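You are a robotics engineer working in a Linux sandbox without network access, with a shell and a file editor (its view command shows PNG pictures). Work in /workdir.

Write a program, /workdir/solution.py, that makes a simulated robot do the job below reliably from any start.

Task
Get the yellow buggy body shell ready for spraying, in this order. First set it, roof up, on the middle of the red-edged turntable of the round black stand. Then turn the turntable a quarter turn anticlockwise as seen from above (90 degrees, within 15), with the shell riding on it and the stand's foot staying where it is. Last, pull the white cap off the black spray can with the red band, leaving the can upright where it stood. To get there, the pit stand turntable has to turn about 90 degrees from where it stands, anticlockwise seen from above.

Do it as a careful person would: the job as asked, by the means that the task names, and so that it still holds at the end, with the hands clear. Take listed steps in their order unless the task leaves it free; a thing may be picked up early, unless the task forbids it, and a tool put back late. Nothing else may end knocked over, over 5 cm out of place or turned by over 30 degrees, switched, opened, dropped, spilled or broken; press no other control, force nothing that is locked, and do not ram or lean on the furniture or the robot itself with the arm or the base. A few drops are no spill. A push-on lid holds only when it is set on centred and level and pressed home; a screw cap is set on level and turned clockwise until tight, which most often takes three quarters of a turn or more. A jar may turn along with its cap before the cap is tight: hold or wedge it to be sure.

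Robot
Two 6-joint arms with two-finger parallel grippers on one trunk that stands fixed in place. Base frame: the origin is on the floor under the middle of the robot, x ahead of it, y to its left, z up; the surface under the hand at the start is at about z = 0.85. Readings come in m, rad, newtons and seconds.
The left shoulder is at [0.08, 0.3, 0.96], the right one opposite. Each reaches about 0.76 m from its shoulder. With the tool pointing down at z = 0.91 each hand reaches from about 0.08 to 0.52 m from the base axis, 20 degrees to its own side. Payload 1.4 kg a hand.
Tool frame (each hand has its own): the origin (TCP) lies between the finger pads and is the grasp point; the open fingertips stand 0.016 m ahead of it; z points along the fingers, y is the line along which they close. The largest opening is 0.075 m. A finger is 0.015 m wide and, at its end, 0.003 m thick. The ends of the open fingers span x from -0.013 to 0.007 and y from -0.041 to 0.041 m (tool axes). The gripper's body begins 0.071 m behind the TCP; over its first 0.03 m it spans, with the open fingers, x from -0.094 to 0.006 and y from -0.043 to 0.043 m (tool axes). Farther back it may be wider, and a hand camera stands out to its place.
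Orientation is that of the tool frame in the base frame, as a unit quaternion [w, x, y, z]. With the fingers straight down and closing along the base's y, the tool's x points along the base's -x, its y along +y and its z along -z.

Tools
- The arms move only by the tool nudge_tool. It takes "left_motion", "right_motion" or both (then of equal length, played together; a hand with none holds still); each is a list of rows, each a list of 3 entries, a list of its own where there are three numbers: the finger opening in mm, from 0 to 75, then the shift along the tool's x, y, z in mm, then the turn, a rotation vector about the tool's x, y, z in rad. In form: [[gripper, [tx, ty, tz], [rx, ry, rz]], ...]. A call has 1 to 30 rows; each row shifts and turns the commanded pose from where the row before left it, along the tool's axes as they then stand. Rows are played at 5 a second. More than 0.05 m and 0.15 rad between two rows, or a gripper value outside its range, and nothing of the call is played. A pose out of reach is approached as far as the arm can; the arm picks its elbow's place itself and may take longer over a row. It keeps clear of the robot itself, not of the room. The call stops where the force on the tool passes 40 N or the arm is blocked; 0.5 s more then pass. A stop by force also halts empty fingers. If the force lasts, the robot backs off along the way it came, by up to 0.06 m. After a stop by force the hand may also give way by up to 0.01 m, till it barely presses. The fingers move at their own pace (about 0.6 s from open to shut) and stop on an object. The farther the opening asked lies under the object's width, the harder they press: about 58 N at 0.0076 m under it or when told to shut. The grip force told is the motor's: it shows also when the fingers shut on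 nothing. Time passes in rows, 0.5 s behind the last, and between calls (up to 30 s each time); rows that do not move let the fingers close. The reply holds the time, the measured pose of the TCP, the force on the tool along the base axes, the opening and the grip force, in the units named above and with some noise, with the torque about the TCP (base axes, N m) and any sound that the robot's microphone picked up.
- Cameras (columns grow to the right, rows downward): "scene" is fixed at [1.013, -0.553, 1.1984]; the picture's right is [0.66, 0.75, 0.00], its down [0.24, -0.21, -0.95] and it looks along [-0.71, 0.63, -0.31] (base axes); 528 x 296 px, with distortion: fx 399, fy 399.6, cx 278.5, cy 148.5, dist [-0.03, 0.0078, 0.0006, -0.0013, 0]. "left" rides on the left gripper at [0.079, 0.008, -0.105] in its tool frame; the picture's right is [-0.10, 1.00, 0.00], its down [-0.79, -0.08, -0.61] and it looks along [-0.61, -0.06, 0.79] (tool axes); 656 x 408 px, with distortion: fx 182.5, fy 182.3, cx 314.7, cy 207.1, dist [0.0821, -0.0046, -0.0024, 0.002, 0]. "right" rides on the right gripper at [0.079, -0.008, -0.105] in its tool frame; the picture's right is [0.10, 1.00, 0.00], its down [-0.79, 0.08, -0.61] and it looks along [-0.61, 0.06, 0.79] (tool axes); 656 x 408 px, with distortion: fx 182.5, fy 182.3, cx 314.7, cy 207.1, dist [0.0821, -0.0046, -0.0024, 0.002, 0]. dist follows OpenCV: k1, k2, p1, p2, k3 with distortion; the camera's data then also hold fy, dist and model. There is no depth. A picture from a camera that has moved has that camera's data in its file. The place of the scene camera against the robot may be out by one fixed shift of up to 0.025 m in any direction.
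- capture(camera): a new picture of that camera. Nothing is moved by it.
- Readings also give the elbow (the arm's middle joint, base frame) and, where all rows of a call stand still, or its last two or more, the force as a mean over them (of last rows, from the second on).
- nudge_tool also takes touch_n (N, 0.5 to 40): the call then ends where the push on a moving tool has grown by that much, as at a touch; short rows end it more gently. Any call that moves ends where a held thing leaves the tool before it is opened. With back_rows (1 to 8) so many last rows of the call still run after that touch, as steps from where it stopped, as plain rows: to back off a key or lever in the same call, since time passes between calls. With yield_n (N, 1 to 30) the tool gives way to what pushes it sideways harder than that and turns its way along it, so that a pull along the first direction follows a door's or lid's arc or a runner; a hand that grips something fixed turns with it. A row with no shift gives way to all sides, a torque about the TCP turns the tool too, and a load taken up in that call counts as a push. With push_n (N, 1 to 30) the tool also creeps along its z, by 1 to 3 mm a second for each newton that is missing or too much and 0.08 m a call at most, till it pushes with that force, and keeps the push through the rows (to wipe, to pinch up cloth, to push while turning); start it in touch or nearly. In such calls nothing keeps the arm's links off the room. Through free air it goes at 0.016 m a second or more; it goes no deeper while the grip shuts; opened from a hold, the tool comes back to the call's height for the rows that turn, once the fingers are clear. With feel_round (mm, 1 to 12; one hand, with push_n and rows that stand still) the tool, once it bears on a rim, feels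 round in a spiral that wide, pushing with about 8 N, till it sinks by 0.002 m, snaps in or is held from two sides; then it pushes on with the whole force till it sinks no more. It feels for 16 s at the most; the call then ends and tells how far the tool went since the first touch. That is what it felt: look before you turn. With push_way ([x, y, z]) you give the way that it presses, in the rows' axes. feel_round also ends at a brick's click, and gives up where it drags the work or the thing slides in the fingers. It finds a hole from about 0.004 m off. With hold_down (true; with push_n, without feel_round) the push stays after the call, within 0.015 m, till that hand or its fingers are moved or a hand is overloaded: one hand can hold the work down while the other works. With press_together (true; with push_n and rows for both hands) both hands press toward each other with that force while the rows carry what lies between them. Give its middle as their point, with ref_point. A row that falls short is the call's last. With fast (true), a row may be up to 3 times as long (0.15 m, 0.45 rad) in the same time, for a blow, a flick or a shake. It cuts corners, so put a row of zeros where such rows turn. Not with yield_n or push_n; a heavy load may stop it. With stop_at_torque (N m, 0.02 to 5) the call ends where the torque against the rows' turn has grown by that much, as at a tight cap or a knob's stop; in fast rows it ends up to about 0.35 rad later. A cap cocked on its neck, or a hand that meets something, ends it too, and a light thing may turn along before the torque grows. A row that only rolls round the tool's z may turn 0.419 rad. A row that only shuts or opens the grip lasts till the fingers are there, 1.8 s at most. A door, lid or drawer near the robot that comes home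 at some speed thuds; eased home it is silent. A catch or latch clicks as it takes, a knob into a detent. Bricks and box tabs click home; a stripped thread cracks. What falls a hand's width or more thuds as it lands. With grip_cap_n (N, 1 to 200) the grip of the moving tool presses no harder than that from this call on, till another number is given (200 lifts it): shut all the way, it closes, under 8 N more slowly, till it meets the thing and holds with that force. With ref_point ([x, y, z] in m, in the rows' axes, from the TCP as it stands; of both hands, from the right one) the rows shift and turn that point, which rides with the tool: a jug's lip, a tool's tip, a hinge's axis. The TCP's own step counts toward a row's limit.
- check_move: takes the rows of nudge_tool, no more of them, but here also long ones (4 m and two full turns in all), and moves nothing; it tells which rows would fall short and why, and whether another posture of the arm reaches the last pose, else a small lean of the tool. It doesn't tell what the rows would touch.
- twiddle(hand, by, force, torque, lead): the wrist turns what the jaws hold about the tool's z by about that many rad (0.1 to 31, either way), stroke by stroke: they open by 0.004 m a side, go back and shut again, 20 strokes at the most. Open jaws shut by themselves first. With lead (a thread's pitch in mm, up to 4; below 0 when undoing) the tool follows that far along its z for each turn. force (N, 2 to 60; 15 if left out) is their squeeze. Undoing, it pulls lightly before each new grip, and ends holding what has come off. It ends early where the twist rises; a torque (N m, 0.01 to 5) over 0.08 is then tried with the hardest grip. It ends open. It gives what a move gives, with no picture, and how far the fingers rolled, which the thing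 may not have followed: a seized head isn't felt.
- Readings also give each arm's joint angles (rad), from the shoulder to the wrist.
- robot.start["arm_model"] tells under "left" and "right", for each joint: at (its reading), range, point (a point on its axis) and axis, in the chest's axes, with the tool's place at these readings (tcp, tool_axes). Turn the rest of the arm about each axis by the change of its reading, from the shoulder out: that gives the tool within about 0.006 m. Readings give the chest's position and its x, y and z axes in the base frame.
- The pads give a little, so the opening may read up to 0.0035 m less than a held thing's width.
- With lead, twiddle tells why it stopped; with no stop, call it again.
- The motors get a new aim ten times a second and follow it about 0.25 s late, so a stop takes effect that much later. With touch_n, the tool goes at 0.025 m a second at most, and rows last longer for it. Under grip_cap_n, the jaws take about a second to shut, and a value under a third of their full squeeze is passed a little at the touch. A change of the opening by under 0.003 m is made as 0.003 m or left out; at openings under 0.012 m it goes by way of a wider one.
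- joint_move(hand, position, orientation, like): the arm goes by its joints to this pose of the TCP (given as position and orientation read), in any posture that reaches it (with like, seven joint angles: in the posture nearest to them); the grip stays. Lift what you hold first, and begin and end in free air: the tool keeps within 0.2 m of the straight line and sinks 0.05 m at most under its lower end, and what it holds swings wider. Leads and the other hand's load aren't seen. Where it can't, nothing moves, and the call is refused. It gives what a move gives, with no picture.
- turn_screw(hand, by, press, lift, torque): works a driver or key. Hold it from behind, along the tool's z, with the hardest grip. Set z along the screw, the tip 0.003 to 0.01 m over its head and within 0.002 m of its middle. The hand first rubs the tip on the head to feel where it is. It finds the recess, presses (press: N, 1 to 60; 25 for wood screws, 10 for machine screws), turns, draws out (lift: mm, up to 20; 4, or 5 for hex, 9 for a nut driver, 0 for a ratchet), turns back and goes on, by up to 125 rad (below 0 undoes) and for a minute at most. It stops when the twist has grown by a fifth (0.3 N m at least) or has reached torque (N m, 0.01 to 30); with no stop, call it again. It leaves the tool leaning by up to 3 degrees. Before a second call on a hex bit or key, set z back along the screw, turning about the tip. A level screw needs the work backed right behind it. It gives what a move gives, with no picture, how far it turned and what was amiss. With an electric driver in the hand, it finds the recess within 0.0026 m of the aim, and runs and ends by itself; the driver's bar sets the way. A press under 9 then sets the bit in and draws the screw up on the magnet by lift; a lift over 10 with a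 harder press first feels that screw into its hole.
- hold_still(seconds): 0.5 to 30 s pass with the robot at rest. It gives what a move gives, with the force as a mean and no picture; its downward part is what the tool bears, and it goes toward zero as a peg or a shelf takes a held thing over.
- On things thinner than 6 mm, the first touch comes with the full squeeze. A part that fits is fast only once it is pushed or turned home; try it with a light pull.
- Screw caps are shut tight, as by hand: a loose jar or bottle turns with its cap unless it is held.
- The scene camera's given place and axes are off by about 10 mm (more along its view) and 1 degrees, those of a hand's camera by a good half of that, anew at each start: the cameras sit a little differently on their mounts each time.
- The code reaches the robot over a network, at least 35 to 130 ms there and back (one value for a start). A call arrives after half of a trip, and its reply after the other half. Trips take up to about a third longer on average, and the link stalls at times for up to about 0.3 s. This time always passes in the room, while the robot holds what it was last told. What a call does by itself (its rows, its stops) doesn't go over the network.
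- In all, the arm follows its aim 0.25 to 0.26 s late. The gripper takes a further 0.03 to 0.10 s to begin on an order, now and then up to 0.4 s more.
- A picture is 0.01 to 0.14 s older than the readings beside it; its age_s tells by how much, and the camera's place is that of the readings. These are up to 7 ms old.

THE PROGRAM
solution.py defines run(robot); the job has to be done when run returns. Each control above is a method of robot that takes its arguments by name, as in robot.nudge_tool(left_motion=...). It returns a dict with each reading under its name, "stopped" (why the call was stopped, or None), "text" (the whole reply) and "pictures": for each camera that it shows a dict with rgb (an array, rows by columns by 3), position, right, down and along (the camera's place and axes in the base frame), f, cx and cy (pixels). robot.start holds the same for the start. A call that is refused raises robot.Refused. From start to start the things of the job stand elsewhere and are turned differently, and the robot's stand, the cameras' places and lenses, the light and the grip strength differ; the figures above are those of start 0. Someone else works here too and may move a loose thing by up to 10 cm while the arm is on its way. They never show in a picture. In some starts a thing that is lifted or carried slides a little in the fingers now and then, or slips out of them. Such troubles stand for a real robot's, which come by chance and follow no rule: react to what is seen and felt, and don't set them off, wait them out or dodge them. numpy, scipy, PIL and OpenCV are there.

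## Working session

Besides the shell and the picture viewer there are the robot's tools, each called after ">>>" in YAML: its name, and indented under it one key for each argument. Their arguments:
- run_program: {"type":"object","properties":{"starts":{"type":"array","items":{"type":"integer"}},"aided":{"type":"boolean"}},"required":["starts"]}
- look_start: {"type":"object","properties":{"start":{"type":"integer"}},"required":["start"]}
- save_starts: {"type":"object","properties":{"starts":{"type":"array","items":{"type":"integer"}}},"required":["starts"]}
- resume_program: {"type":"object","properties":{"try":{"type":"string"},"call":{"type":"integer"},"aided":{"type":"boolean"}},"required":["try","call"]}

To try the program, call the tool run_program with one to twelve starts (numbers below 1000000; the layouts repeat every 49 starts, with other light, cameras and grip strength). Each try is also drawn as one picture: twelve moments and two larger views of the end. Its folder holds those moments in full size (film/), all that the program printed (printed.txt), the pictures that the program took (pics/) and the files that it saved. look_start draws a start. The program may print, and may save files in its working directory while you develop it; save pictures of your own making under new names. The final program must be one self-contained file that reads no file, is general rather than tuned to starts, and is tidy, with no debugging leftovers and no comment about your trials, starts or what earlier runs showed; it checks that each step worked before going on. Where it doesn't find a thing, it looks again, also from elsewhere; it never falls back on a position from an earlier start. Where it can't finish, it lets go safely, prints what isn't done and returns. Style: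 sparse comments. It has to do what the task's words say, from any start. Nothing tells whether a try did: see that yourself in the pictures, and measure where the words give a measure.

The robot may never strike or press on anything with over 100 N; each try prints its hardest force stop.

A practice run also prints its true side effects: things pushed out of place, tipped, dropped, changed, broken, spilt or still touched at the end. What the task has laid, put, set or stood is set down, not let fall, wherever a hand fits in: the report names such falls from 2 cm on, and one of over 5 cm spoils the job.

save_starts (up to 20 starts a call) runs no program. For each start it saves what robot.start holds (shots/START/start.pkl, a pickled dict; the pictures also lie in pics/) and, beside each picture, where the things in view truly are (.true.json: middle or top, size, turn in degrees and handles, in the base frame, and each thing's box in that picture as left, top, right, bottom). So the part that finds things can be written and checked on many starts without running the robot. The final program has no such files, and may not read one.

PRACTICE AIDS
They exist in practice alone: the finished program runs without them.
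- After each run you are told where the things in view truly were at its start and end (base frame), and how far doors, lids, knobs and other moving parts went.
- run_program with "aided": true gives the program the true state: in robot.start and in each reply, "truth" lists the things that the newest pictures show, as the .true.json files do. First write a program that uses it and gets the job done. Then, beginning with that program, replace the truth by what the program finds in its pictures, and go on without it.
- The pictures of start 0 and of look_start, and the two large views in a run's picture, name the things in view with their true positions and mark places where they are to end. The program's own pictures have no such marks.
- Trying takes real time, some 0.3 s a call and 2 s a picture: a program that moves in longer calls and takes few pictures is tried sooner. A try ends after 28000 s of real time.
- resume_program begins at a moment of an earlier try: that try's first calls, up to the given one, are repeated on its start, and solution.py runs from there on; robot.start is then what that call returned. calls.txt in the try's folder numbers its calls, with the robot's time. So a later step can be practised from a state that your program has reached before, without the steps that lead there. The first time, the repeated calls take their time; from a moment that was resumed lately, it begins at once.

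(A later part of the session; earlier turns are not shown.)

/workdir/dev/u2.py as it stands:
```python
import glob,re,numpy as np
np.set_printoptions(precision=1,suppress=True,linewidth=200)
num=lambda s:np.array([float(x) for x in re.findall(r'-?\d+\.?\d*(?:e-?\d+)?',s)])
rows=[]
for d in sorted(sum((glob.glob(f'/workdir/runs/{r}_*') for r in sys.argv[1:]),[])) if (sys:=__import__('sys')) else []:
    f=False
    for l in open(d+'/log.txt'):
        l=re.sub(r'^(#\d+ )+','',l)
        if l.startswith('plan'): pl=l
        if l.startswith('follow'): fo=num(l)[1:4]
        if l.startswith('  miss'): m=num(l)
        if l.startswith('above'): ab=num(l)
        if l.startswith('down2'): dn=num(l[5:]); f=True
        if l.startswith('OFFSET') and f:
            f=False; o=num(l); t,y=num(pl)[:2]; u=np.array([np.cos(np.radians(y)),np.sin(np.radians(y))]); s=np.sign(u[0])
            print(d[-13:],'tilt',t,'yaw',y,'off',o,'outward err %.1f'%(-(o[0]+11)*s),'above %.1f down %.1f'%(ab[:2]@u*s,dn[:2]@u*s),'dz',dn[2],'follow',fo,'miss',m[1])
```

```bash
cd /workdir; cat dev/job.py
```

```text
CABIN_WIDTH = 0.044
SHELL_GRIP, DRAG_GRIP, CAN_GRIP, CAP_GRIP, CAN_WEIGHT = 14, 9, 40, 25, 3.0
LOOKOUTS = [(0.3, 0.25), (0.23, -0.1, 0.5), (0.42, 0.0), (0.42, 0.55), (0.3, -0.3), (0.47, 0.85)]


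class Job:
    def __init__(self, robot):
        latest = dict(robot.start)
        self.robot, self.bench = robot, Bench()
        self.left, self.right = Arm(robot, "left", latest), Arm(robot, "right", latest)
        self.left.other, self.right.other = self.right, self.left
        self.things = self.bench.things
        self.agreeing = [self.right]
        self.loads = {}
        self.unturned = self.seat = self.can_home = self.can_spread = None
        self.pushed = self.cap_off = False
        self.ridden_from = np.inf

    # Moving and looking

    def check(self, stopped):
        if stopped:
            raise Failed(f"a move was stopped: {stopped}")

    def travel(self, arm, goal):
        load = self.loads.get(arm.side)
        for _ in range(3):
            self.check(arm.go(*route(self.bench, arm, goal, load and load[:2]), step=0.03, turn=0.12))
            if apart(arm.command, arm.reading())[0] > 0.025:
                arm.command = arm.reading()
            if apart(arm.pose(), goal)[0] < 0.03:
                return
        raise Failed(f"the {arm.side} hand does not get to its place")

    def arrive(self, arm, T, **options):
        if arm.settle(T, **options) > 0.01:
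            raise Failed(f"the {arm.side} hand does not get to its place")

    def lookout(self, arm, reach, inward, tilt=0.65):
        """A pose above everything on the bench, from which the hand's camera looks over it."""
        heading = inward * -np.sign(arm.kin.base[1])
        return aim(arm.kin.base * [1, 1, 0] + reach * rotz(heading)[:, 0] + UP * (TABLE + 0.26), tilt, heading)

    def park(self, arm):
        self.travel(arm, self.lookout(arm, 0.27, -0.2))

    def look(self, arm, calibrate=False):
        sight = arm.look(calibrate)
        self.bench.note(sight, keep=arm in self.agreeing)
        say('look', arm.side, 'lev', sight.levelled, f'area {arm.dbg[0]:.3f}', arm.dbg[1], 'miss', (arm.dbg_miss * [1000, 57.3, 57.3, 57.3]).round(1), 'dq', np.degrees(np.delete(arm.offsets, 2)).round(1), (arm.shift * 1000).round(1))
        return sight

    def on_stand(self):
        return "shell" in self.things and self.things["shell"][2, 3] > TABLE + PAD_Z - 0.005 and not self.leans()

    def leans(self):
        return self.things["shell"][2, 2] < 0.999

    def spot(self, sight, name):
        """Finds a thing in a picture and notes its pose."""
        T = {"shell": self.spot_shell, "stand": self.spot_stand, "can": partial(find_can, capped=not self.cap_off)}[name](sight)
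        dbg_spot(self, name, T)
        if T is not None:
            self.things[name] = T if name == "shell" else lying([*T[:2, 3], yaw(T)], TABLE)
            self.bench.eyes[name] = sight.pose[:3, 3]
            if name == "can":
                to = (T - sight.pose)[:2, 3]
                self.can_spread = 0.004 ** 2 * np.eye(2) + 0.01 * (to @ to) * np.outer(to, to)
        return T is not None

    def glimpse_can(self, sight):
        """Weighs a chance view of the can against earlier ones: from afar, its bearing is much surer than its distance."""
        known, spread = self.things.get("can"), self.can_spread
        seen = self.spot(sight, "can")
        if seen and known is not None:
            miss, weight = (known - self.things["can"])[:2, 3], np.linalg.inv(spread + self.can_spread)
            if miss @ weight @ miss < 25:
                self.things["can"] = shifted(self.things["can"], [*self.can_spread @ weight @ miss, 0])
                self.can_spread = self.can_spread @ weight @ spread + 0.003 ** 2 * np.eye(2)
            say('  fused', self.things["can"][:2, 3].round(4))
        return seen

    def spot_shell(self, sight):
        """The shell on the mat, on the turntable or leaning on it, whichever fits the picture best."""
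        best, known, P = (0, None), self.things.get("shell"), self.things.get("stand")
        for z, likely in zip([TABLE + PAD_Z, TABLE][::1 if self.on_stand() else -1], (0.1, 0)):
            if best[0] < 1.55 and (z == TABLE or P is not None):
                score, S = find_shell(sight, z)
                borne = S is not None and (z == TABLE or from_plate(apply(inv(P) @ S, [-BALANCE, 0, -0.005])) < 0.005)
                if borne and score + likely > best[0]:
                    best = (score + likely, lying([*S[:2, 3], yaw(S)], z))
        if best[0] < 1.55 and P is not None:
            score, S = find_leaning_shell(sight, P)
            say('  leaning', round(score, 2), round(best[0], 2))
            if S is not None and score > best[0] + 0.05:
                best = (score, S if score > 1.55 else None)
        if best[1] is None and known is not None:
            return self.follow_shell(sight, 0.45)
        return best[1]

    def follow_shell(self, sight, least):
        """The shell's pose if the picture shows it about where it is thought to be, or else None."""
        S = self.things["shell"]
        F, share = track_shell(sight, S, sigma=LOOSE_FIT) if self.leans() else track_shell(sight, S)
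        say('follow share', round(share, 2), 'shift', (1000 * (inv(S) @ F)[:3, 3]).round(1), np.degrees(yaw(inv(S) @ F)).round(1))
        if share < least or across(F, S) > 0.015 or abs(yaw(inv(S) @ F)) > 0.15:
            return None
        return F if self.leans() else lying([*F[:2, 3], yaw(F)], S[2, 3])

    def spot_stand(self, sight):
        P, S = self.things.get("stand"), self.things.get("shell")
        F = self.follow_stand(sight) if P is not None and S is not None and across(S, P) < 0.13 else None
        if F is None:
            F = find_stand(sight)
        # The turntable looks the same after half a turn.
        return F if F is None or P is None or np.cos(yaw(F) - yaw(P)) > 0 else F @ frame(rotz(np.pi))

    def follow_stand(self, sight):
        """The stand's pose from what the shell leaves bare of it."""
        S, P, riding = self.things["shell"], self.things["stand"], self.on_stand()
        turn = yaw(S) - self.seat if riding and self.seat is not None else yaw(P)
        sight = copy(sight)
        sight.cover(HULL + WING, S)
        guesses = [lying([*T[:2, 3], turn], TABLE) for T in [P] + [S @ frame(p=[-BALANCE, 0, 0])] * int(riding)]
        F, counts = max((fit_stand(sight, T, (8, 6, 4, 3)) for T in guesses), key=lambda fit: fit[1][:, 0].sum())
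        if counts[1, 0] < 6 and not riding:
            return None
        P = lying([*F[:2, 3], turn], TABLE) if counts[1, 0] >= 6 else guesses[0]
        F, match, area = fit_plate(sight, P)
        more = yaw(inv(P) @ F)
        say('counts', counts.tolist(), 'dyaw', np.degrees(more).round(1), 'match', round(match, 2), round(area))
        if match > 0.75 and area > 40:
            P = P @ frame(rotz(more if abs(more) > 0.1 else more / 2))
        self.seat = yaw(S) - yaw(P) if riding else None
        return P

    def search(self, name):
        """Looks over the bench from one high place after another until the thing is seen."""
        for place, arm in product(LOOKOUTS, [self.right, self.left][::-1 if name == "can" else 1]):
            self.travel(arm, self.lookout(arm, *place))
            found = self.spot(self.look(arm, calibrate=True), name)
            if place != LOOKOUTS[0]:
                self.park(arm)
            if found:
                return
        raise Failed(f"the {name} was not found")

    def locate(self, arm, name, heading=None, tilt=0.7, beside=(), busy=(), **coming):
        """Measures a thing from near by, with those beside it in view; gives the picture that did it."""
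        tried = []
        for _ in range(8):
            if name not in self.things or len(tried) == 3:
                self.search(name)
                tried = []
            before = self.things[name]
            views = vantages(self.bench.changed(**coming), arm, (name, *beside), heading, tilt, busy)
            views = views or vantages(self.bench, arm, [name], heading, tilt, busy)
            views = [V for V in views if all(apart(V, U)[0] > 0.07 for U in tried)]
            if not views:
                self.search(name)
                tried = []
                continue
            self.travel(arm, views[0])
            sight = self.look(arm, calibrate=True)
            if not self.spot(sight, name) or not sight.levelled:
                tried.append(views[0])
            elif across(before, self.things[name]) < 0.04 and sight.shows(sight.project(outline(name, self.things[name])[:, :3])).mean() > 0.9:
                return sight
        raise Failed(f"the {name} could not be measured")

    def align_left(self, name, *args, **options):
        """Measures a thing with the left hand, and makes that hand's places agree with the right one's there."""
        arm, T = self.left, self.things[name]
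        sight = self.locate(arm, name, *args, **options)
        shift = (T - self.things[name])[:3, 3]
        if np.linalg.norm(shift) > 0.04:
            raise Failed(f"the {name} is no longer where it was seen")
        arm.shift += shift
        sight.pose, self.things[name], self.agreeing = shifted(sight.pose, shift), T, [self.right, arm]
        self.bench.note(sight)

    def look_round(self, arm, name, plan):
        """Gives the first plan that comes up while the hand looks at the mat round a thing from one side after another."""
        found, outward = plan(), arm.outward(self.things[name][:3, 3])
        for side in (0, -0.7, 0.7):
            if found is None:
                for V in vantages(self.bench, arm, [name], outward + side, 0.3)[:1]:
                    self.travel(arm, raised(V, 0.04) if arm.room(raised(V, 0.04)) > 0.05 else V)
                    self.look(arm)
                    found = plan()
        return found

    def rise(self, arm):
        """Lifts the hand from its start. Where the bench reaches behind it, the can may stand there, so it swings outward first."""
        side, shoulder, T = np.sign(arm.kin.base[1]), frame(p=arm.kin.base), raised(arm.pose(), 0.03)
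        self.bench.note(arm.first_sight, keep=False)
        path = [T]
        if T[0, 3] - MAT_X[arm.first_sight.bare.any(1)].min(initial=1) > 0.08 and not self.bench.doubt:
            swung = [shoulder @ frame(rotz(side * a)) @ inv(shoulder) @ T for a in np.arange(0.05, 0.21 - side * arm.outward(T[:3, 3]), 0.025)]
            path = [U for U in swung if self.bench.gap(arm.balls(U, OPEN)) > 0.02] or path
        self.check(arm.go(*path, step=0.015))
        self.check(arm.go(*leg(arm, path[-1], self.lookout(arm, 0.25, -side * arm.outward(path[-1][:3, 3]))), step=0.03, turn=0.12))

    def survey(self):
        for arm in (self.left, self.right):
            if arm.pose()[2, 3] < TABLE + 0.2:
                self.rise(arm)
        for arm in (self.left, self.right):
            self.travel(arm, self.lookout(arm, *LOOKOUTS[0]))
            sight = self.look(arm, calibrate=True)
            self.glimpse_can(sight)
        self.spot(sight, "stand")
        self.spot(sight, "shell")
        self.park(self.left)
        for name in ("can", "stand", "shell"):
            if name not in self.things:
                self.search(name)

    # The shell

    def can_is_near(self):
        return across(self.things["can"], self.things["stand"]) < 0.21

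    def measure_stand(self):
        near = self.can_is_near()
        sight = self.locate(self.right, "stand", beside=["can"] * int(near))
        if not self.glimpse_can(sight) and near:
            self.locate(self.right, "can", tilt=0.9)
        if self.unturned is None or not self.pushed and across(self.unturned, self.things["stand"]) > 0.02:
            self.unturned = self.things["stand"]

    def measure_load(self):
        """Measures the shell and, if it lies on the turntable, the stand in what the shell leaves bare of it."""
        sight = self.locate(self.right, "shell", beside=["stand"] * int(self.on_stand()))
        if not self.on_stand():
            self.ridden_from = np.inf
            return
        self.spot(sight, "stand")
        self.glimpse_can(sight)
        self.ridden_from = min(self.ridden_from, self.turned())
        say('OFFSET', (1000 * (inv(self.things["shell"]) @ self.things["stand"])[:2, 3]).round(1))
        dbg_offset(self)

    def is_set(self, within):
        """Whether the shell lies on the middle of the turntable, and so that a finger gets at the turntable's edge."""
        S, P = self.things["shell"], self.things["stand"]
        centred = self.on_stand() and across(S @ frame(p=[-BALANCE, 0, 0]), P) < within
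        return centred and turning_room(self.bench.changed(can=None), self.right, self.left, S, self.next_turn()) is not None

    def set_shell(self):
        bench, right, left = self.bench, self.right, self.left
        for k in range(7):
            expected = self.on_stand()
            if not expected:
                self.measure_stand()
            self.measure_load()
            if self.is_set(0.0048 + 0.0006 * k + 0.0006 * bench.doubt):
                return
            if expected and not self.on_stand():
                continue
            angle = self.next_turn()
            plan = plan_shell(bench, right, left, angle)
            if plan is None:
                dbg_dump(self)
                free = self.look_round(right, "shell", lambda: plan_shell(bench.changed(can=None), right, left, angle))
                if free is None:
                    break
                plan = free if free[1] else plan_shell(bench, right, left, angle)
                if plan is None:
                    H, D = free[0]
                    self.clear_can(D, angle, right.balls(D @ H, OPEN))
                    continue
            carry, drag = plan
            say('plan', carry and (np.degrees([tilt_of(carry[0]), yaw(carry[1])]).round()), drag and 'drag')
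            if carry:
                self.carry_shell(*carry)
            else:
                self.drag_shell(drag)
        raise Failed("the shell could not be set on the middle of the turntable")

    def pinch_shell(self, G, force, deeper):
        """Comes down on the cabin and shuts the hand."""
        arm, S = self.right, self.things["shell"]
        over = lambda G, height: shifted(G, height * S[:3, 2])
        self.travel(arm, over(G, HOVER))
        F = self.follow_shell(self.look(arm), 0.4)
        dbg_spot(self, 'shell', F)
        if F is None:
            raise Failed("the shell is no longer where it was seen")
        if self.on_stand():
            self.things["stand"] = shifted(self.things["stand"], (F - S)[:3, 3])
        self.things["shell"], self.seat, G = F, None, F @ inv(S) @ G
        arm.settle(over(G, HOVER * 0.8), within=0.002, tries=2)
        self.check(arm.push_on(over(G, 0.006), step=0.008))
        self.arrive(arm, G)
        # The cabin narrows toward its roof, where the fingers slide off.
< truncated lines 297-437 >
...ft, plan(left)[1])
                self.park(left)
            self.measure_load()
        if not self.on_stand() or abs(self.turned() - QUARTER) > np.radians(12):
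            raise Failed(f"the turntable stands at {np.degrees(self.turned()):.0f} degrees")

    def push_plate(self, arm, path):
        if path is None:
            raise Failed(f"the {arm.side} hand finds no way to turn the turntable")
        say('push', arm.side, np.degrees([tilt_of(path[0])] + [heading_of(T) for T in path]).round())
        arm.fingers(0, grip_cap_n=200)
        self.travel(arm, raised(path[0], HOVER + 0.01) if arm.room(raised(path[0], HOVER + 0.01)) > 0 else raised(path[0], HOVER))
        S, P, sight = self.things["shell"], self.things["stand"], self.look(arm)
        turn = frame(rotz(wrap(np.arctan2(*(path[-2] - P)[1::-1, 3]) - np.arctan2(*(path[1] - P)[1::-1, 3]))))
        shown = track_shell(sight, S)[1] > 0.3
        sight.cover(HULL + WING, S)
        Q, counts = fit_stand(sight, P, (10, 7, 5, 3, 3))
        say('  hover', shown, counts.tolist(), (1000 * (Q - P)[:2, 3]).round(1))
        if counts[1, 0] >= 8 and across(Q, P) < 0.01:
            path = [shifted(T, (Q - P)[:3, 3] * [1, 1, 0]) for T in path]
        elif not shown:
            raise Failed("the stand is no longer where it was seen")
        self.pushed = True
        arm.settle(raised(path[0], 0.03), within=0.002, tries=2)
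        self.check(arm.push_on(raised(path[0], 0.004), step=0.008))
        arm.settle(path[0], tries=2)
        for T in path[1:-1]:
            self.check(arm.push_on(T, step=0.004, turn=0.06))
            arm.settle(T, tries=1)
            dbg_push(self, arm, T)
        self.things["shell"], self.things["stand"] = P @ turn @ inv(P) @ S, P @ turn
        self.check(arm.push_on(path[-1], step=0.005))
        arm.settle(path[-1], within=0.003, tries=1)
        self.check(arm.push_on(raised(path[-1], HOVER), step=0.01))
        self.travel(arm, raised(backed(path[-1], 0.07), 0.05))
        arm.fingers(75)

    # The can

    def face_can(self, arm, H):
        """Brings the open hand before the can, to where it sees it between its fingers; gives the hold's pose."""
        C = self.things["can"]
        self.travel(arm, backed(C @ H, STANDOFF))
        for _ in range(3):
            arm.settle(backed(C @ H, STANDOFF), within=0.002, tries=2)
            F = track_can(self.look(arm), C, not self.cap_off)
            if F is None or across(F, self.things["can"]) > 0.025:
                raise Failed("the can is no longer where it was seen")
            before, C = C, frame(p=apply(F, UP * H[2, 3]) * [1, 1, 0] + UP * TABLE)
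            dbg_spot(self, 'can', C)
            say('track', (1000 * (C - before)[:2, 3]).round(1), 'lean', np.degrees(F[:2, 2]).round(1))
            if across(C, before) < 0.004:
                break
        return C @ H

    def take(self, arm, G, force):
        arm.settle(backed(G, 0.05), within=0.002, tries=2)
        for distance in (0.03, 0.012, 0):
            self.check(arm.push_on(backed(G, distance), step=0.006))
        self.arrive(arm, G, tries=2)
        width = arm.fingers(0, rest=4, grip_cap_n=force)
        st(arm, 'took')
        if not 0.058 < width < 0.071:
            raise Failed("the fingers missed the can")

    def take_can(self, H):
        arm = self.left
        G = self.face_can(arm, H)
        self.take(arm, G, CAN_GRIP)
        arm.shift[:2] += (self.things["can"] @ H - G)[:2, 3]
        self.loads["left"] = ("can", inv(arm.pose()) @ self.things["can"], None)
        if self.can_home is None:
            self.can_home = self.things["can"]

    def feel_can(self):
        """Notes where the left hand holds the can; gives how high above the mat that is."""
        x, y, z = (self.left.pose() @ self.loads["left"][1])[:3, 3]
        self.things["can"] = frame(p=[x, y, TABLE])
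        return z - TABLE

    def move_can(self, M):
        """Lifts the held can a little and stands it at M."""
        arm, G = self.left, self.left.pose()
        goal = shifted(G, (M - self.things["can"])[:3, 3])
        self.check(arm.send([arm.kin.bearing(arm.as_read(raised(G, 0.012)), UP * CAN_WEIGHT)], step=0.006))
        arm.settle(raised(G, 0.012), within=0.003, tries=3)
        st(arm, 'can up')
        dbg_can(self)
        self.check(arm.push_on(raised(goal, 0.012), step=0.006))
        arm.settle(raised(goal, 0.008), within=0.002, tries=2)
        st(arm, 'can over')
        dbg_can(self)
        self.things["can"] = M
        self.check(arm.go(goal, step=0.004))
        arm.settle(raised(goal, -0.001), tries=2)
        st(arm, 'can down')
        dbg_can(self)

    def withdraw(self, arm):
        """Opens the hand and draws it straight back from the can."""
        self.loads.pop(arm.side, None)
        G = arm.pose()
        arm.fingers(75)
        # The fingers are only a little wider than the can, and the soft joints stray as they change their way.
        for distance in (0.003, 0.007, 0.012, 0.018, 0.025, 0.035, 0.05, STANDOFF):
            self.check(arm.push_on(backed(G, distance), step=0.008))
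            say('  back', distance, (1000 * (inv(G) @ arm.pose())[:3, 3]).round(1))
        dbg_can(self)

    def locate_can_left(self):
        self.align_left("can", self.left.outward(self.things["can"][:3, 3]) - 0.9, 0.9)

    def shift_can(self, *wishes):
        """Stands the can at the nearest free place that meets a wish, the first one if it can be met."""
        bench, arm, C = self.bench, self.left, self.things["can"]
        self.park(self.right)
        self.locate_can_left()
        places = lambda: (M for meets in wishes for M in can_shifts(bench, C) if meets(M) and can_holds(bench, arm, C, M))
        M = self.look_round(arm, "can", lambda: next(places(), None))
        if M is None:
            dbg_dump(self)
            raise Failed("the can is in the way or out of reach, and there is no other place for it")
        say('SHIFT', (M - C)[:2, 3])
        self.carry_can(M)
        self.park(arm)
        self.locate(self.right, "can", tilt=0.9)

    def carry_can(self, M):
        arm, C = self.left, self.things["can"]
        holds = can_holds(self.bench, arm, C, M)
        if not holds:
            raise Failed("the left hand cannot take the can")
        self.take_can(min(holds, key=lambda t: abs(wrap(heading_of(t[1]) - arm.outward(C[:3, 3]) + 0.6)) - 20 * t[0] + 0.5 * self.bench.whim())[1])
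        self.move_can(M)
        self.withdraw(arm)

    def clear_can(self, D, angle, *more):
        """Stands the can out of the way of the shell at D, as it turns by this angle, and of the hand that turns it."""
        bench = self.bench
        needed = turning_room(bench.changed(can=None), self.right, self.left, D, angle)
        gap = lambda M: bench.things_gap(np.vstack([needed, *more]), can=M, shell=None, stand=None)
        if needed is None:
            raise Failed("the hands find no way to turn the turntable")
        self.locate(self.right, "can", tilt=0.9)
        if gap(self.things["can"]) < 0.015:
            self.shift_can(lambda M: gap(M) > 0.025, lambda M: gap(M) > 0.016)

    def pull_cap(self):
        bench, left, right = self.bench, self.left, self.right
        if self.cap_off:
            return
        self.locate(right, "can", right.outward(self.things["can"][:3, 3]) + 0.3, 0.9)
        plan = lambda C, *steepest: plan_uncap(bench, left, right, C, self.things["can"] if self.can_home is None else self.can_home, *steepest)
        if plan(self.things["can"]) is None:
            self.shift_can(lambda M: plan(M, 1.3), lambda M: plan(M, 1.4), plan)
        holds = plan(self.things["can"])
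        if holds is None:
            dbg_dump(self)
            raise Failed("the hands cannot both reach the can")
        self.locate_can_left()
        say('holds', np.degrees([heading_of(holds[0]), heading_of(holds[1]), tilt_of(holds[1])]).round())
        H = self.face_can(right, holds[1])
        self.take_can(holds[0])
        self.take(right, H, CAP_GRIP)
        H = right.pose()
        self.pop_cap()
        self.loads["right"] = ("cap", inv(H) @ frame(p=[*H[:2, 3], TABLE + CAP_Z[0]]), None)
        # The cap's rim has to stay clear of the nozzle, and the soft joints sag as the hand begins to draw back.
        for back, up in ((0, 0.05), (0.015, 0.065), (0.035, 0.075), (STANDOFF, 0.075)):
            right.settle(right.reaching(raised(backed(H, back), up)), within=0.007, tries=3)
            st(right, f'cap up {back} {1000 * (right.pose() - H)[2, 3]:.0f}')
        if right.opening() < 0.05:
            self.cap_off = False
            raise Failed("the cap slipped out of the fingers")
        self.feel_can()
        self.put_cap()
        self.park(right)
        if across(self.things["can"], self.can_home) > 0.012:
            self.move_can(self.can_home)
        self.withdraw(left)

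    def pop_cap(self):
        """The left hand bears the can down while the right one pulls the cap and rocks it."""
        left, right = self.left, self.right
        L, R, rest = left.reading(), right.reading(), left.command
        axis = rotz(heading_of(R))[:, 0]
        stopped = None
        for rock in (0, 0.08, -0.08, 0.14, -0.14, 0.2, -0.2, 0.27, -0.27):
            # A command that leads the hand by much more than 0.05 m at a light load counts as a blocked arm.
            if stopped or not rock:
                press = left.bearing(L, -13 * UP, 0.05 if stopped else 0.085)
                stopped = left.send([press], step=0.01, turn=0.04, rest=2)
                st(left, 'press')
            B = right.bearing(R, 5 * UP, 0.048)
            stopped = stopped or right.send([frame(rot(axis * rock) @ B[:3, :3], B[:3, 3])], step=0.01, turn=0.04, rest=2)
            st(right, f'pull {rock} {"pop" in right.latest["text"]}')
            self.cap_off = bool(right.reading()[2, 3] - R[2, 3] > 0.015 + left.reading()[2, 3] - L[2, 3] and right.opening() > 0.05)
            if self.cap_off or right.opening() < 0.05:
                break
        if not self.cap_off:
            right.send([R], step=0.01)
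        left.send([rest], step=0.01)
        dbg_can(self)
        if not self.cap_off:
            raise Failed("the cap did not come off")

    def put_cap(self):
        """Sets the cap down rim first; where the hand has to lean less than it did, the cap swings level in a light grip."""
        arm = self.right
        H = inv(self.loads["right"][1])
        C, G = self.things["can"], self.left.pose()
        places = spaced(C, self.can_home, 0.03, 1) + [C]
        busy = [self.left.balls(backed(shifted(G, (M - C)[:3, 3]), d), OPEN) for M in places for d in (0, STANDOFF)]
        T = plan_cap_place(self.bench, arm, H[2, 3], np.vstack(busy + [outline("can", M) for M in places]))
        ahead = rotz(heading_of(T))[:, 0]
        rim = T[:3, 3] + CAN_RADIUS * ahead - UP * H[2, 3]
        arc = [frame(T[:3, :3], rim + rot(a * np.cross(UP, ahead)) @ (T[:3, 3] - rim)) for a in np.linspace(tilt_of(H) - tilt_of(T), 0, 4)]
        self.travel(arm, raised(arc[0], 0.035))
        self.look(arm)
        dbg_can(self)
        arm.settle(raised(arc[0], 0.015), within=0.003, tries=2)
        self.check(arm.push_on(raised(arc[0], 0.002), step=0.005))
        arm.fingers(0, grip_cap_n=4)
        arm.push_on(*arc[1:], step=0.003)
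        arm.settle(raised(T, -0.002), tries=2)
        st(arm, 'cap down')
        dbg_can(self)
        self.loads.pop("right")
        self.things["cap"] = raised(frame(p=T[:3, 3]), -H[2, 3])
        arm.fingers(75)
        self.check(arm.push_on(raised(arm.pose(), 0.06), step=0.01))
        dbg_can(self)

    def restore_can(self):
        """Sees that the can stands upright where it stood, and stands it there if it does not."""
        for _ in range(3):
            self.park(self.left)
            self.locate(self.right, "can", tilt=0.9)
            if across(self.things["can"], self.can_home) < 0.02:
                return
            self.park(self.right)
            self.locate_can_left()
            self.carry_can(self.can_home)
        raise Failed("the can is not back at its place")

    # The whole

    def review(self):
        self.measure_load()
        if not self.is_set(0.012) or abs(self.turned() - QUARTER) > np.radians(13):
            self.turn_plate()

    def let_go(self):
        """Sets down what the hands hold and draws them back."""
        for arm in (self.right, self.left):
            name, _, home = self.loads.get(arm.side, (None,) * 3)
            holding = name is not None and arm.fingers(0, rest=4) > 0.025
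            if name == "cap" and holding:
                self.put_cap()
            elif name == "shell":
                if holding:
                    self.travel(arm, raised(home, 0.025))
                    arm.settle(raised(home, 0.007), tries=3)
                    arm.settle(home, tries=2)
                self.release_shell()
            elif name == "can":
                height = self.feel_can()
                if holding:
                    arm.go(raised(arm.pose(), -height), step=0.004)
                self.withdraw(arm)
            elif "can" in self.things and across(arm.pose(), self.things["can"]) < 0.05:
                self.withdraw(arm)
            else:
                if name is None and arm.opening() < 0.01:
                    arm.go(arm.reaching(raised(arm.pose(), HOVER)), step=0.01)
                self.loads.pop(arm.side, None)
                arm.fingers(75)

    def leave(self):
        self.let_go()
        if self.things:
            for arm in sorted((self.left, self.right), key=lambda arm: self.bench.whim()):
                self.park(arm)

    def attempt(self, step, tries=10):
        for failures in range(tries):
            self.bench.doubt = min(failures, 1)
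            try:
                if failures:
                    self.leave()
                return step()
            except (Failed, self.robot.Refused) as trouble:
                say('TROUBLE', trouble)
                print('TROUBLE', trouble)
                dbg_dump(self)
                if failures == tries - 1:
                    raise


def run(robot):
    job = Job(robot)
    steps = [("the bench is not surveyed", job.survey), ("the shell is not set on the turntable", job.set_shell),
             ("the turntable is not turned", job.turn_plate), ("the cap is not off the can", job.pull_cap),
             ("the can is not seen upright at its place", job.restore_can), ("the shell is not seen in place at the end", job.review)]
    try:
        while steps:
            say('=====', steps[0][0], job.right.latest['time_s'])
            job.attempt(steps[0][1])
            steps.pop(0)
    except (Failed, robot.Refused) as trouble:
        print(f"Not finished ({trouble}): " + "; ".join(text for text, _ in steps))
    try:
        job.attempt(job.leave, 3)
    except (Failed, robot.Refused) as trouble:
        print(f"The hands are not drawn back ({trouble})")
```

```bash
cd /workdir; sed -n 295,440p dev/job.py
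```

```text
        self.arrive(arm, G)
        # The cabin narrows toward its roof, where the fingers slide off.
        for depth in (deeper, deeper + 0.005):
            if depth > deeper:
                arm.fingers(70)
            arm.settle(over(G, -depth), within=0.001, tries=2)
            width = arm.fingers(0, rest=6, grip_cap_n=force)
            st(arm, f'pinched dz {1000 * (arm.pose() - G)[2, 3]:.1f}')
            if width > CABIN_WIDTH - 0.003:
                break
        if not 0.03 < width < 0.06:
            raise Failed("the fingers missed the cabin")
        H = inv(self.things["shell"]) @ arm.pose()
        askew = np.clip(wrap(2 * heading_of(H)) / 2, -ALIGNING, ALIGNING)
        self.things["shell"] = self.things["shell"] @ lying([*H[:2, 3], askew], 0) @ frame(p=[-H[0, 3], 0, 0])
        self.loads["right"] = ("shell", inv(arm.pose()) @ self.things["shell"], arm.pose())

    def release_shell(self):
        arm = self.right
        S = arm.pose() @ self.loads.pop("right")[1]
        self.things["shell"] = lying([*S[:2, 3], yaw(S)], TABLE + PAD_Z * (S[2, 3] > TABLE + PAD_Z / 2))
        arm.fingers(75)
        self.check(arm.push_on(arm.reaching(raised(arm.pose(), HOVER)), step=0.01))

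    def drag_shell(self, path):
        arm = self.right
        self.pinch_shell(path[0], DRAG_GRIP, 0.008)
        rise = min(arm.pose()[2, 3] - path[0][2, 3], 0)
        stopped = arm.push_on(*(raised(T, rise - 0.002) for T in path), step=0.008, turn=0.05)
        if not stopped:
            arm.settle(raised(path[-1], rise), within=0.003, tries=2)
        st(arm, 'dragged')
        self.release_shell()

    def skim_shell(self, path):
        """Carries the held shell through these poses just over the mat."""
        arm, width = self.right, self.right.opening()
        held = self.loads["right"][1]
        self.check(arm.push_on(raised(arm.pose(), SKIM_HEIGHT), *(T @ inv(held) for T in path), turn=0.12))
        self.loads["right"] = ("shell", held, raised(path[-1], -SKIM_HEIGHT) @ inv(held))
        st(arm, f'skimmed {1000 * (arm.pose() @ held)[2, 3] - 850:.1f}')
        if arm.opening() < width - 0.002:
            raise Failed("the shell slides in the fingers")

    def carry_shell(self, H, D):
        arm, G, P = self.right, self.things["shell"] @ H, self.things["stand"]
        name, other = ("shell", "stand") if self.on_stand() else ("stand", "shell")
        # A shell that slips from high up, or while half over the turntable, may fall on its roof: it stays low and then comes lengthwise.
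        over = raised(D, CARRY_HEIGHT)
        beside = run_up(self.bench, arm, H, over) if self.things["shell"][2, 3] == TABLE else None
        low = [] if beside is None else low_way(self.bench, arm, H, beside)
        passes = [G, raised(G, 0.07), D @ H, raised(D @ H, 0.07), (over if beside is None else beside) @ H] + [T @ H for T in low[::5]]
        busy = [arm.balls(T, OPEN) for T in passes]
        self.align_left(name, heading_of(D @ H) - QUARTER, beside=[other], busy=busy, shell=raised(D, 0.015))
        self.pinch_shell(G, SHELL_GRIP, 0.002)
        if low:
            self.skim_shell(low)
        G, held = arm.pose(), self.loads["right"][1]
        top = raised(G, TABLE + PAD_Z + CARRY_HEIGHT - apply(G @ held, SHELL_RIM)[:, 2].min())
        inward = -rotz(arm.outward(G[:3, 3]))[:, 0]
        top = next((T for T in (shifted(top, d * inward) for d in (0, 0.015, 0.03, 0.05)) if arm.room(T) > 0.02), raised(G, HOVER))
        self.check(arm.push_on(raised(G, 0.02), top, step=0.012))
        self.travel(arm, arm.reaching((over if beside is None else beside) @ inv(held)))
        dbg_drop(self, arm.pose(), arm.reaching(over @ inv(held)))
        self.check(arm.push_on(arm.reaching(over @ inv(held))))
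        self.look(arm)
        G = self.line_up(self.things["stand"] @ inv(P) @ D)
        # The soft joints let the hand creep outward as it comes down.
        G = shifted(G, -0.0025 * rotz(heading_of(G))[:, 0])
        if arm.settle(arm.reaching(raised(G, 0.007)), within=0.001) > 0.005:
            self.park(self.left)
            self.arrive(arm, arm.reaching(raised(G, 0.007)))
        say('above', (1000 * (arm.pose() - G)[:3, 3]).round(1))
        G = arm.reaching(raised(G, -0.002))
        self.check(arm.push_on(G, step=0.003))
        self.arrive(arm, G, within=0.002, tries=1)
        say('down2', (1000 * (arm.pose() - G)[:3, 3]).round(1))
        self.release_shell()
        self.park(self.left)

    def line_up(self, D):
        """Brings the held shell over its place D while the left hand watches from the side; gives the pose that sets it down."""
        arm, P = self.right, self.things["stand"]
        _, held, home = self.loads["right"]
        for _ in range(3):
            arm.settle(arm.reaching(raised(D @ inv(held), 0.015)), tries=2)
            sight, S = self.look(self.left), arm.pose() @ held
            sight.cover(hand_parts(arm.opening()), arm.pose())
            F, share = track_shell(sight, S, sigma=(0.01, 0.01, 0.003, 0.05, 0.05, 0.05))
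            sight.cover(HULL + WING, F)
            Q, counts = fit_stand(sight, P)
            dbg_watch(self, S, F, Q, share, counts)
            if arm.opening() < 0.025 or share < 0.35:
                raise Failed("the shell is not seen in the hand")
            if counts[:, 0].sum() < max(10, 0.4 * counts[:, 1].sum()):
                raise Failed("the stand is no longer where it was seen")
            # A place across the line of sight is surer than one along it. Glare can mislead the fit, so the shell's ends have a vote.
            axes = rotz(np.arctan2(*(S - sight.pose)[1::-1, 3]))
            miss = (F - S - Q + P)[:3, 3] @ axes
            miss[1] += np.median([0, end_offset(sight, F, axes[:, 1]), -end_offset(sight, F, -axes[:, 1])])
            say('  miss', (miss * 1000).round(1))
            miss *= abs(miss) > [0.016, 0.004, np.inf]
            if not miss.any():
                break
            held = held @ frame(p=axes @ miss @ D[:3, :3])
            self.loads["right"] = ("shell", held, home)
        return D @ inv(held)

    # The turntable

    def turned(self):
        return wrap(yaw(self.things["stand"]) - yaw(self.unturned))

    def next_turn(self):
        """How far to push the turntable now. If it has turned without the shell on it, it first goes back."""
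        rest = (QUARTER if min(self.ridden_from, self.turned()) < np.radians(12) else 0) - self.turned()
        return 0 if np.radians(-11) < rest < np.radians(6.5) else rest - np.sign(rest) * COAST

    def turn_plate(self):
        bench, right, left = self.bench, self.right, self.left
        if bench.doubt:
            self.locate(right, "can", tilt=0.9)
            self.measure_load()
        for _ in range(6):
            if not self.is_set(0.011):
                self.set_shell()
            angle = self.next_turn()
            say('TURNED', np.degrees(self.turned()).round(1), 'next', np.degrees(angle).round(1))
            if not angle:
                return
            plan = lambda arm: plan_push(bench, arm, self.things["stand"], self.things["shell"], angle)
            free = bench.things_gap(sweep(self.things["shell"], self.things["stand"], angle), shell=None, stand=None) > 0.001
            (cost, path), (other_cost, _) = plan(right), plan(left)
            say('costs', cost, other_cost, free)
            if not free or min(cost, other_cost) > POOR_PUSH:
                dbg_dump(self)
                self.clear_can(self.things["shell"], angle)
            elif cost < min(other_cost + 12, POOR_PUSH):
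                self.push_plate(right, path)
            else:
                self.park(right)
                self.align_left("shell", beside=["stand"])
                self.push_plate(left, plan(left)[1])
                self.park(left)
            self.measure_load()
        if not self.on_stand() or abs(self.turned() - QUARTER) > np.radians(12):
```

```bash
cd /workdir; grep -v '^look\|^  *back\|^counts' runs/076_start2103/log.txt | cut -c1-170 | head -120
```

```text
===== the bench is not surveyed 0.0
#0 look left lev True area 0.028 True miss [ 2.4  0.7 -0.8 -3.3] dq [ 0.3 -0.3 -0.1 -0.2 -1.1 -2.9] [0.2 2.7 1. ]
  spot can [0.5664 0.2671 0.8523] -0.0 
#1 look right lev True area 0.036 True miss [ 0.2 -0.9  0.7  0.1] dq [-0.4  0.7  0.1  4.9 -0.4 -4.1] [15.  -6.7 -0. ]
  spot can [0.5585 0.2581 0.8514] 0.0 
  fused [0.5645 0.2672]
  spot stand MISS
  spot shell [ 0.5522 -0.3367  0.85  ] -7.8 
#2 look right lev True area 0.036 True miss [-0.3  0.   0.2 -0.1] dq [-0.3  0.7  0.1  5.  -0.4 -4. ] [15.2 -7.1 -0.2]
  spot stand MISS
#3 look left lev True area 0.029 True miss [-0.3  0.   0.1  0.1] dq [ 0.3 -0.2 -0.1 -0.2 -1.1 -2.9] [0.3 2.4 0.8]
  spot stand [ 0.6212 -0.0513  0.85  ] 0.9 
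===== the shell is not set on the turntable 28.3
#4 look right lev True area 0.067 True miss [-1.  -0.3 -0.5 -0.3] dq [-0.4  0.8  0.1  4.6 -0.2 -4.1] [13.3 -6.  -0. ]
  spot stand [ 0.6157 -0.0591  0.8499] -0.1 
  spot can MISS
#5 look right lev True area 0.040 True miss [3.3 0.3 0.  0.4] dq [-0.1  0.4  0.1  5.1 -0.3 -4. ] [14.8 -9.1 -0.5]
  spot shell [ 0.5498 -0.3406  0.85  ] -7.4 
plan [53. 50.] None
#6 look left lev True area 0.041 True miss [-6.1  1.2 -0.4  0.3] dq [-1.2  0.8 -0.1 -1.  -1.7 -4.3] [-9.2 -6.4  1.1]
  spot stand [ 0.6202 -0.052   0.8498] 0.3 
#7 look right lev True area 0.016 True miss [-1.   0.2 -0.4 -0.3] dq [-0.1  0.6  0.1  4.8 -0.2 -3.8] [13.9 -9.  -0.3]
follow share 0.63 shift [ 3.7 -0.1 -1.4] -0.4
  spot shell [ 0.5535 -0.3412  0.85  ] -7.8 
pinched dz -0.3 right t 66.8 p [ 0.5433 -0.3398  0.8922] lead [-1.2  0.6 -2.5] F [ 0.1 -0.1  1.8] op 0.0405 
pinched dz -6.4 right t 72.9 p [ 0.5435 -0.3407  0.8861] lead [-3.7  2.3 -8.1] F [-2.2 -0.4  2.8] op 0.0456 
skimmed 12.8 right t 77.4 p [ 0.5683 -0.2459  0.8989] lead [ 0.3  4.2 -3.8] F [-10.1   3.1  -1.3] op 0.0448 
#8 look right lev True area 0.027 True miss [-3.2  0.2  0.2  0.1] dq [-0.   0.9  0.1  4.6 -0.2 -3.7] [ 13.7 -10.5   0.3]
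#9 look left lev True area 0.040 True miss [-1.   0.1  0.   0. ] dq [-1.2  0.8 -0.1 -0.9 -1.7 -4.3] [-13.7 -13.3   1.1]
  watch op 0.0443 share 0.61 [[16, 36], [18, 19]] stand [-0.2  0. ] miss [-2.4 -6.6  0.1] [ 0.4 -0.3 -0.2] 
  miss [ 6.  -3.7  0.4]
above [-0.2  0.3  5. ]
down2 [0.3 0.2 3.5]
#10 look right lev True area 0.053 True miss [ 1.  -0.4  0.2 -0.3] dq [-0.3  0.7  0.1  4.8 -0.3 -4. ] [13.5 -7.1 -0. ]
  spot shell [ 0.6201 -0.0542  0.902 ] 50.0 
  spot stand [ 0.6154 -0.0598  0.85  ] -0.1 
  spot can MISS
OFFSET [-7.3  0. ]
===== the turntable is not turned 102.9
TURNED 0.0 next 86.0
costs 8.300419364685325 8.762912673663157 True
push right [ 52. -22. -22. -22. -22.  -7.   8.  23.  38.  38.]
#11 look right lev True area 0.041 True miss [-4.  -0.3 -1.   0.4] dq [ 0.5  1.1  0.1  4.5  0.3 -3.5] [ 15.9 -13.8   0.7]
  hover True [[11, 19], [15, 18]] [-0.2  2.3]
  push err [ 0.3 -2.6 -5.9] F [ 4.5  4.9 -0.3] finger at 139.4
  push err [-0.2  1.   0.8] F [9.9 9.3 0.4] finger at 151.0
  push err [ 0.1  1.2 -0.3] F [6.2 5.7 0.3] finger at 162.6
  push err [-1.  -2.1 -0.7] F [-1.  -1.2 -2.4] finger at 176.9
  push err [ 0.3 -0.6 -0.5] F [3.6 3.8 0.3] finger at -168.6
  push err [ 0.6 -2.1 -0.9] F [-4.3 -0.9 -2.3] finger at -154.1
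  push err [ 4.8  0.2 11.3] F [-7.7 -2.3  3.6] finger at -139.4
#12 look right lev True area 0.031 True miss [-3.8  0.2 -0.4 -0.1] dq [ 0.1  0.8  0.2  4.5  0.  -3.7] [ 15.5 -11.   -0.8]
  leaning 1.35 1.48
  spot shell [ 0.6305 -0.0681  0.902 ] 140.5 
  spot stand [ 0.6157 -0.0603  0.85  ] 89.3 
  spot can [0.5629 0.256  0.8513] 0.0 
  fused [0.5658 0.2664]
OFFSET [16.4  3.4]
#13 look right lev True area 0.042 True miss [-1.9  0.2 -0.6 -0.5] dq [-0.   0.9  0.2  4.4  0.  -3.7] [ 14.6 -10.3  -0.5]
  leaning 1.37 1.48
  spot shell [ 0.6199 -0.0605  0.902 ] 137.5 
  spot stand [ 0.6203 -0.0644  0.85  ] 87.7 
  spot can [0.5695 0.2516 0.8521] 0.0 
  fused [0.5701 0.2645]
OFFSET [-3.   2.6]
DUMP 1
#14 look right lev True area 0.024 True miss [-2.6  0.1 -0.7  0.2] dq [ 0.   1.   0.1  4.2  0.  -3.8] [ 14.  -11.1  -0.2]
#15 look right lev True area 0.033 True miss [-3.9 -0.2 -0.5  0.2] dq [ 0.2  1.1  0.1  4.1  0.2 -3.7] [ 14.2 -12.8  -0. ]
#16 look right lev True area 0.026 True miss [ 1.7  0.4 -0.5 -0.4] dq [-0.3  0.9  0.2  4.2 -0.2 -4. ] [13.2 -8.  -0.3]
TROUBLE the shell could not be set on the middle of the turntable
DUMP 2
#17 look right lev False area 0.045 False miss [-17.   -3.5   2.7   0.2] dq [-0.1  1.   0.1  4.2 -0.1 -3.8] [15.1 -9.7 -0.2]
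  spot can MISS
#18 look right lev False area 0.036 False miss [ 4.5  0.5 -1.3 -0.8] dq [ 0.2  0.8  0.2  4.3  0.3 -3.6] [ 17.2 -10.7  -0.6]
  spot can MISS
#19 look right lev True area 0.047 True miss [-1.2 -0.9  0.3 -0.2] dq [ 0.2  0.9  0.2  4.4  0.3 -3.7] [ 17.1 -10.2  -0.8]
  spot can [0.5696 0.2569 0.8518] 0.0 
#20 look right lev True area 0.056 True miss [-0.6  0.1 -0.4 -0.6] dq [ 0.1  0.7  0.2  4.2  0.3 -3.6] [16.7 -9.6 -1.7]
  spot shell [ 0.6229 -0.0587  0.902 ] 137.5 
  spot stand [ 0.6233 -0.0629  0.85  ] 87.7 
  spot can [0.5722 0.2514 0.8524] -0.0 
  fused [0.5729 0.2581]
OFFSET [-3.1  2.8]
TURNED 87.8 next 0.0
===== the cap is not off the can 190.8
#21 look right lev True area 0.029 True miss [-0.1 -0.9  0.2 -0.3] dq [-0.   0.8  0.2  4.4  0.3 -3.8] [15.7 -8.2 -1.6]
  spot can [0.5651 0.2598 0.8511] 0.0 
#22 look left lev True area 0.034 True miss [-0.2 -1.4 -0.2 -0.3] dq [-1.8  0.7 -0.1 -0.8 -2.7 -4.5] [-12.7 -15.1   1.2]
  spot can [0.5604 0.2556 0.8508] -0.0 
SHIFT [-0.045 -0.045]
#23 look left lev False area 0.000 False miss [-0.2 -1.4 -0.2 -0.3] dq [-1.8  0.7 -0.1 -0.8 -2.7 -4.5] [ -8.  -11.    1.2]
  spot can [0.5659 0.2678 0.85  ] 0.0 
track [0.7 8. ] lean [-0.2 -0.8]
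#24 look left lev False area 0.000 False miss [-0.2 -1.4 -0.2 -0.3] dq [-1.8  0.7 -0.1 -0.8 -2.7 -4.5] [ -8.  -11.    1.2]
  spot can [0.5662 0.2669 0.85  ] 0.0 
track [ 0.3 -0.8] lean [-0.1 -0.4]
took left t 225.6 p [0.5635 0.2675 0.9591] lead [ 2.5  0.6 -1.3] F [-3.8 -0.1  0.2] op 0.0659 
can up left t 230.3 p [0.5603 0.2602 0.9625] lead [ 5.9  0.3 33.3] F [ 0.4 -0.3 -6.3] op 0.0659 
can over left t 234.9 p [0.5156 0.215  0.9634] lead [ 5.7 -2.1 28.3] F [-0.3  1.1 -3.1] op 0.0659 
can down left t 239.2 p [0.5173 0.2147 0.9599] lead [ 3.4  0.1 -4.4] F [-5.5  0.   2.4] op 0.0659 
#25 look right lev True area 0.035 True miss [ 1.4 -0.5  0.5  0.5] dq [ 0.3  0.7  0.3  4.5  0.4 -3.6] [18.2 -9.8 -1.7]
  spot can [0.5144 0.2179 0.8527] 0.0 
#26 look left lev True area 0.012 True miss [-9.3 -0.4 -1.6  0.2] dq [-2.3  0.4  0.  -0.8 -2.8 -4.9] [ -8.1 -19.9  -0.4]
  spot can [0.5258 0.2128 0.8484] -0.0 
holds [-42.  79.  80.]
#27 look right lev False area 0.000 False miss [ 1.4 -0.5  0.5  0.5] dq [ 0.3  0.7  0.3  4.5  0.4 -3.6] [18.2 -9.8 -1.7]
  spot can [0.5204 0.2167 0.85  ] 0.0 
track [ 6.  -1.2] lean [0.3 0.4]
#28 look right lev False area 0.000 False miss [ 1.4 -0.5  0.5  0.5] dq [ 0.3  0.7  0.3  4.5  0.4 -3.6] [18.2 -9.8 -1.7]
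  spot can [0.5203 0.2164 0.85  ] 0.0 
track [-0.1 -0.3] lean [0.  0.3]
#29 look left lev False area 0.000 False miss [-9.3 -0.4 -1.6  0.2] dq [-2.3  0.4  0.  -0.8 -2.8 -4.9] [-19.5 -14.8  -0.4]
  spot can [0.5064 0.2208 0.85  ] 0.0 
track [-8.   2.9] lean [-0.1 -0.4]
#30 look left lev False area 0.000 False miss [-9.3 -0.4 -1.6  0.2] dq [-2.3  0.4  0.  -0.8 -2.8 -4.9] [-19.5 -14.8  -0.4]
  spot can [0.5061 0.2216 0.85  ] 0.0 
track [-0.3  0.9] lean [ 0.  -0.5]
took left t 285.9 p [0.5037 0.2235 0.9624] lead [ 1.6 -1.4 -2.5] F [-2.7  0.7  0.8] op 0.0656 
took right t 293.8 p [0.5191 0.2173 1.0324] lead [-0.2  1.5 -9.6] F [-0.2 -1.3  0.6] op 0.0645 
   SEND left 296.7 lead [-31.6  -3.1 -74.7] 0.306 | 
```

```bash
cd /workdir; ls runs/076_start2103; cat runs/076_start2103/printed.txt | head; python3 dev/u2.py 076 2>&1 | tail -20; grep -v '^look\|^  *back\|^counts\|^#.* look' runs/076_start2103/log.txt | cut -c1-170 | tail -22
```

```text
calls.txt
dump_1.pkl
dump_2.pkl
film
film.png
log.txt
pics
printed.txt
sights.pkl
solution.py
TROUBLE the shell could not be set on the middle of the turntable
076_start2057 tilt 53.0 yaw 51.0 off [-8.  -0.8] outward err -3.0 above 0.8 down -0.2 dz 4.8 follow [-0.7  2.1 -0.2] miss 1.0
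076_start2064 tilt 49.0 yaw 50.0 off [-9.3 -3.2] outward err -1.7 above 1.0 down -0.7 dz 3.5 follow [-2.  -0.5  1.2] miss 0.7
076_start2065 tilt 53.0 yaw -130.0 off [-12.2   0.9] outward err -1.2 above 0.2 down 0.3 dz 4.9 follow [ 1.2 -0.8  0.8] miss -2.8
076_start2067 tilt 43.0 yaw -130.0 off [-5.5  0.1] outward err 5.5 above -0.0 down 1.7 dz 3.1 follow [1.8 2.1 1.1] miss 1.0
076_start2071 tilt 49.0 yaw 50.0 off [-11.7  -0.2] outward err 0.7 above 0.4 down 2.4 dz 2.1 follow [ 0.1  2.1 -1.7] miss -0.2
076_start2075 tilt 49.0 yaw 51.0 off [-9.3  2.5] outward err -1.7 above -0.5 down 1.9 dz 3.5 follow [-2.6  3.3  2.7] miss -4.0
076_start2083 tilt 53.0 yaw 50.0 off [-6.9 -1.3] outward err -4.1 above 1.5 down 0.5 dz 3.3 follow [ 3.3 -0.6 -0.7] miss -3.0
076_start2091 tilt 49.0 yaw -129.0 off [-7.8  1.8] outward err 3.2 above -1.5 down 2.2 dz 4.0 follow [ 0.8 -0.9  0.5] miss -0.1
076_start2094 tilt 49.0 yaw -130.0 off [-6.1  1.3] outward err 4.9 above -0.4 down -0.7 dz 1.7 follow [3.1 2.  2.7] miss 3.5
076_start2097 tilt 43.0 yaw -129.0 off [-10.5  -2.4] outward err 0.5 above -0.3 down -0.1 dz 1.4 follow [4.4 0.9 2.5] miss 0.7
076_start2103 tilt 53.0 yaw 50.0 off [-7.3  0. ] outward err -3.7 above 0.1 down 0.3 dz 3.5 follow [ 3.7 -0.1 -1.4] miss -3.7
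076_start2105 tilt 43.0 yaw 50.0 off [-14.7  -0.1] outward err 3.7 above -2.2 down 2.2 dz 3.7 follow [-1.3  2.5  0.6] miss 2.0
076_start2105 tilt 53.0 yaw 51.0 off [-6.5  0.9] outward err -4.5 above 0.1 down -0.3 dz 2.4 follow [-3.2 -1.4  0.8] miss -3.0
took right t 293.8 p [0.5191 0.2173 1.0324] lead [-0.2  1.5 -9.6] F [-0.2 -1.3  0.6] op 0.0645 
   SEND left 296.7 lead [-31.6  -3.1 -74.7] 0.306 | 
press left t 296.7 p [0.5117 0.2202 0.9586] lead [-31.6  -3.1 -74.7] F [-1.3  1.   9.9] op 0.0656 
   SEND right 298.9 lead [-2.9  0.  24.4] 0.06 | heard: pop
pull 0 True right t 298.9 p [0.5232 0.2192 1.0556] lead [-2.9  0.  24.4] F [-0.7 -0.6 -4. ] op 0.0645 
cap up 0 48 right t 304.1 p [0.5202 0.2186 1.0807] lead [-1.4  2.7 -9.6] F [-10.9 -10.5  -4.4] op 0.0645 
cap up 0.015 67 right t 306.7 p [0.5165 0.201  1.0999] lead [-2.  -3.   8.2] F [9.2 8.6 3.6] op 0.0645 
cap up 0.035 79 right t 308.0 p [0.514  0.1834 1.1111] lead [-3.4 -3.2 10.4] F [10.8  9.8  3.9] op 0.0645 
cap up 0.08 91 right t 309.9 p [0.5042 0.1402 1.1238] lead [-3.  -3.6  7.5] F [6.6 6.1 3.1] op 0.0645 
cap down right t 323.0 p [ 0.5381 -0.1748  0.8863] lead [-14.1  -4.  -18.4] F [0.2 0.4 0.9] op 0.0645 
can up left t 334.6 p [0.5122 0.2196 0.9705] lead [ 4.3 -1.7 28.8] F [ 4.6  0.8 -4.1] op 0.0656 
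can over left t 339.3 p [0.5625 0.2614 0.9663] lead [ 7.7  2.5 28.1] F [-3.4 -1.8 -5.4] op 0.0656 
can down left t 343.5 p [0.5614 0.26   0.9622] lead [ 6.2  1.6 -1.2] F [-7.  -0.9  2.9] op 0.0656 
===== the can is not seen upright at its place 352.9
  spot can [0.5666 0.2552 0.8507] 0.0 
===== the shell is not seen in place at the end 362.8
  leaning 1.45 1.53
  spot shell [ 0.6149 -0.0542  0.902 ] 136.4 
  spot stand [ 0.615  -0.0574  0.85  ] 86.9 
  spot can [0.5599 0.2537 0.8521] 0.0 
  fused [0.5631 0.2548]
OFFSET [-2.2  2.2]
```

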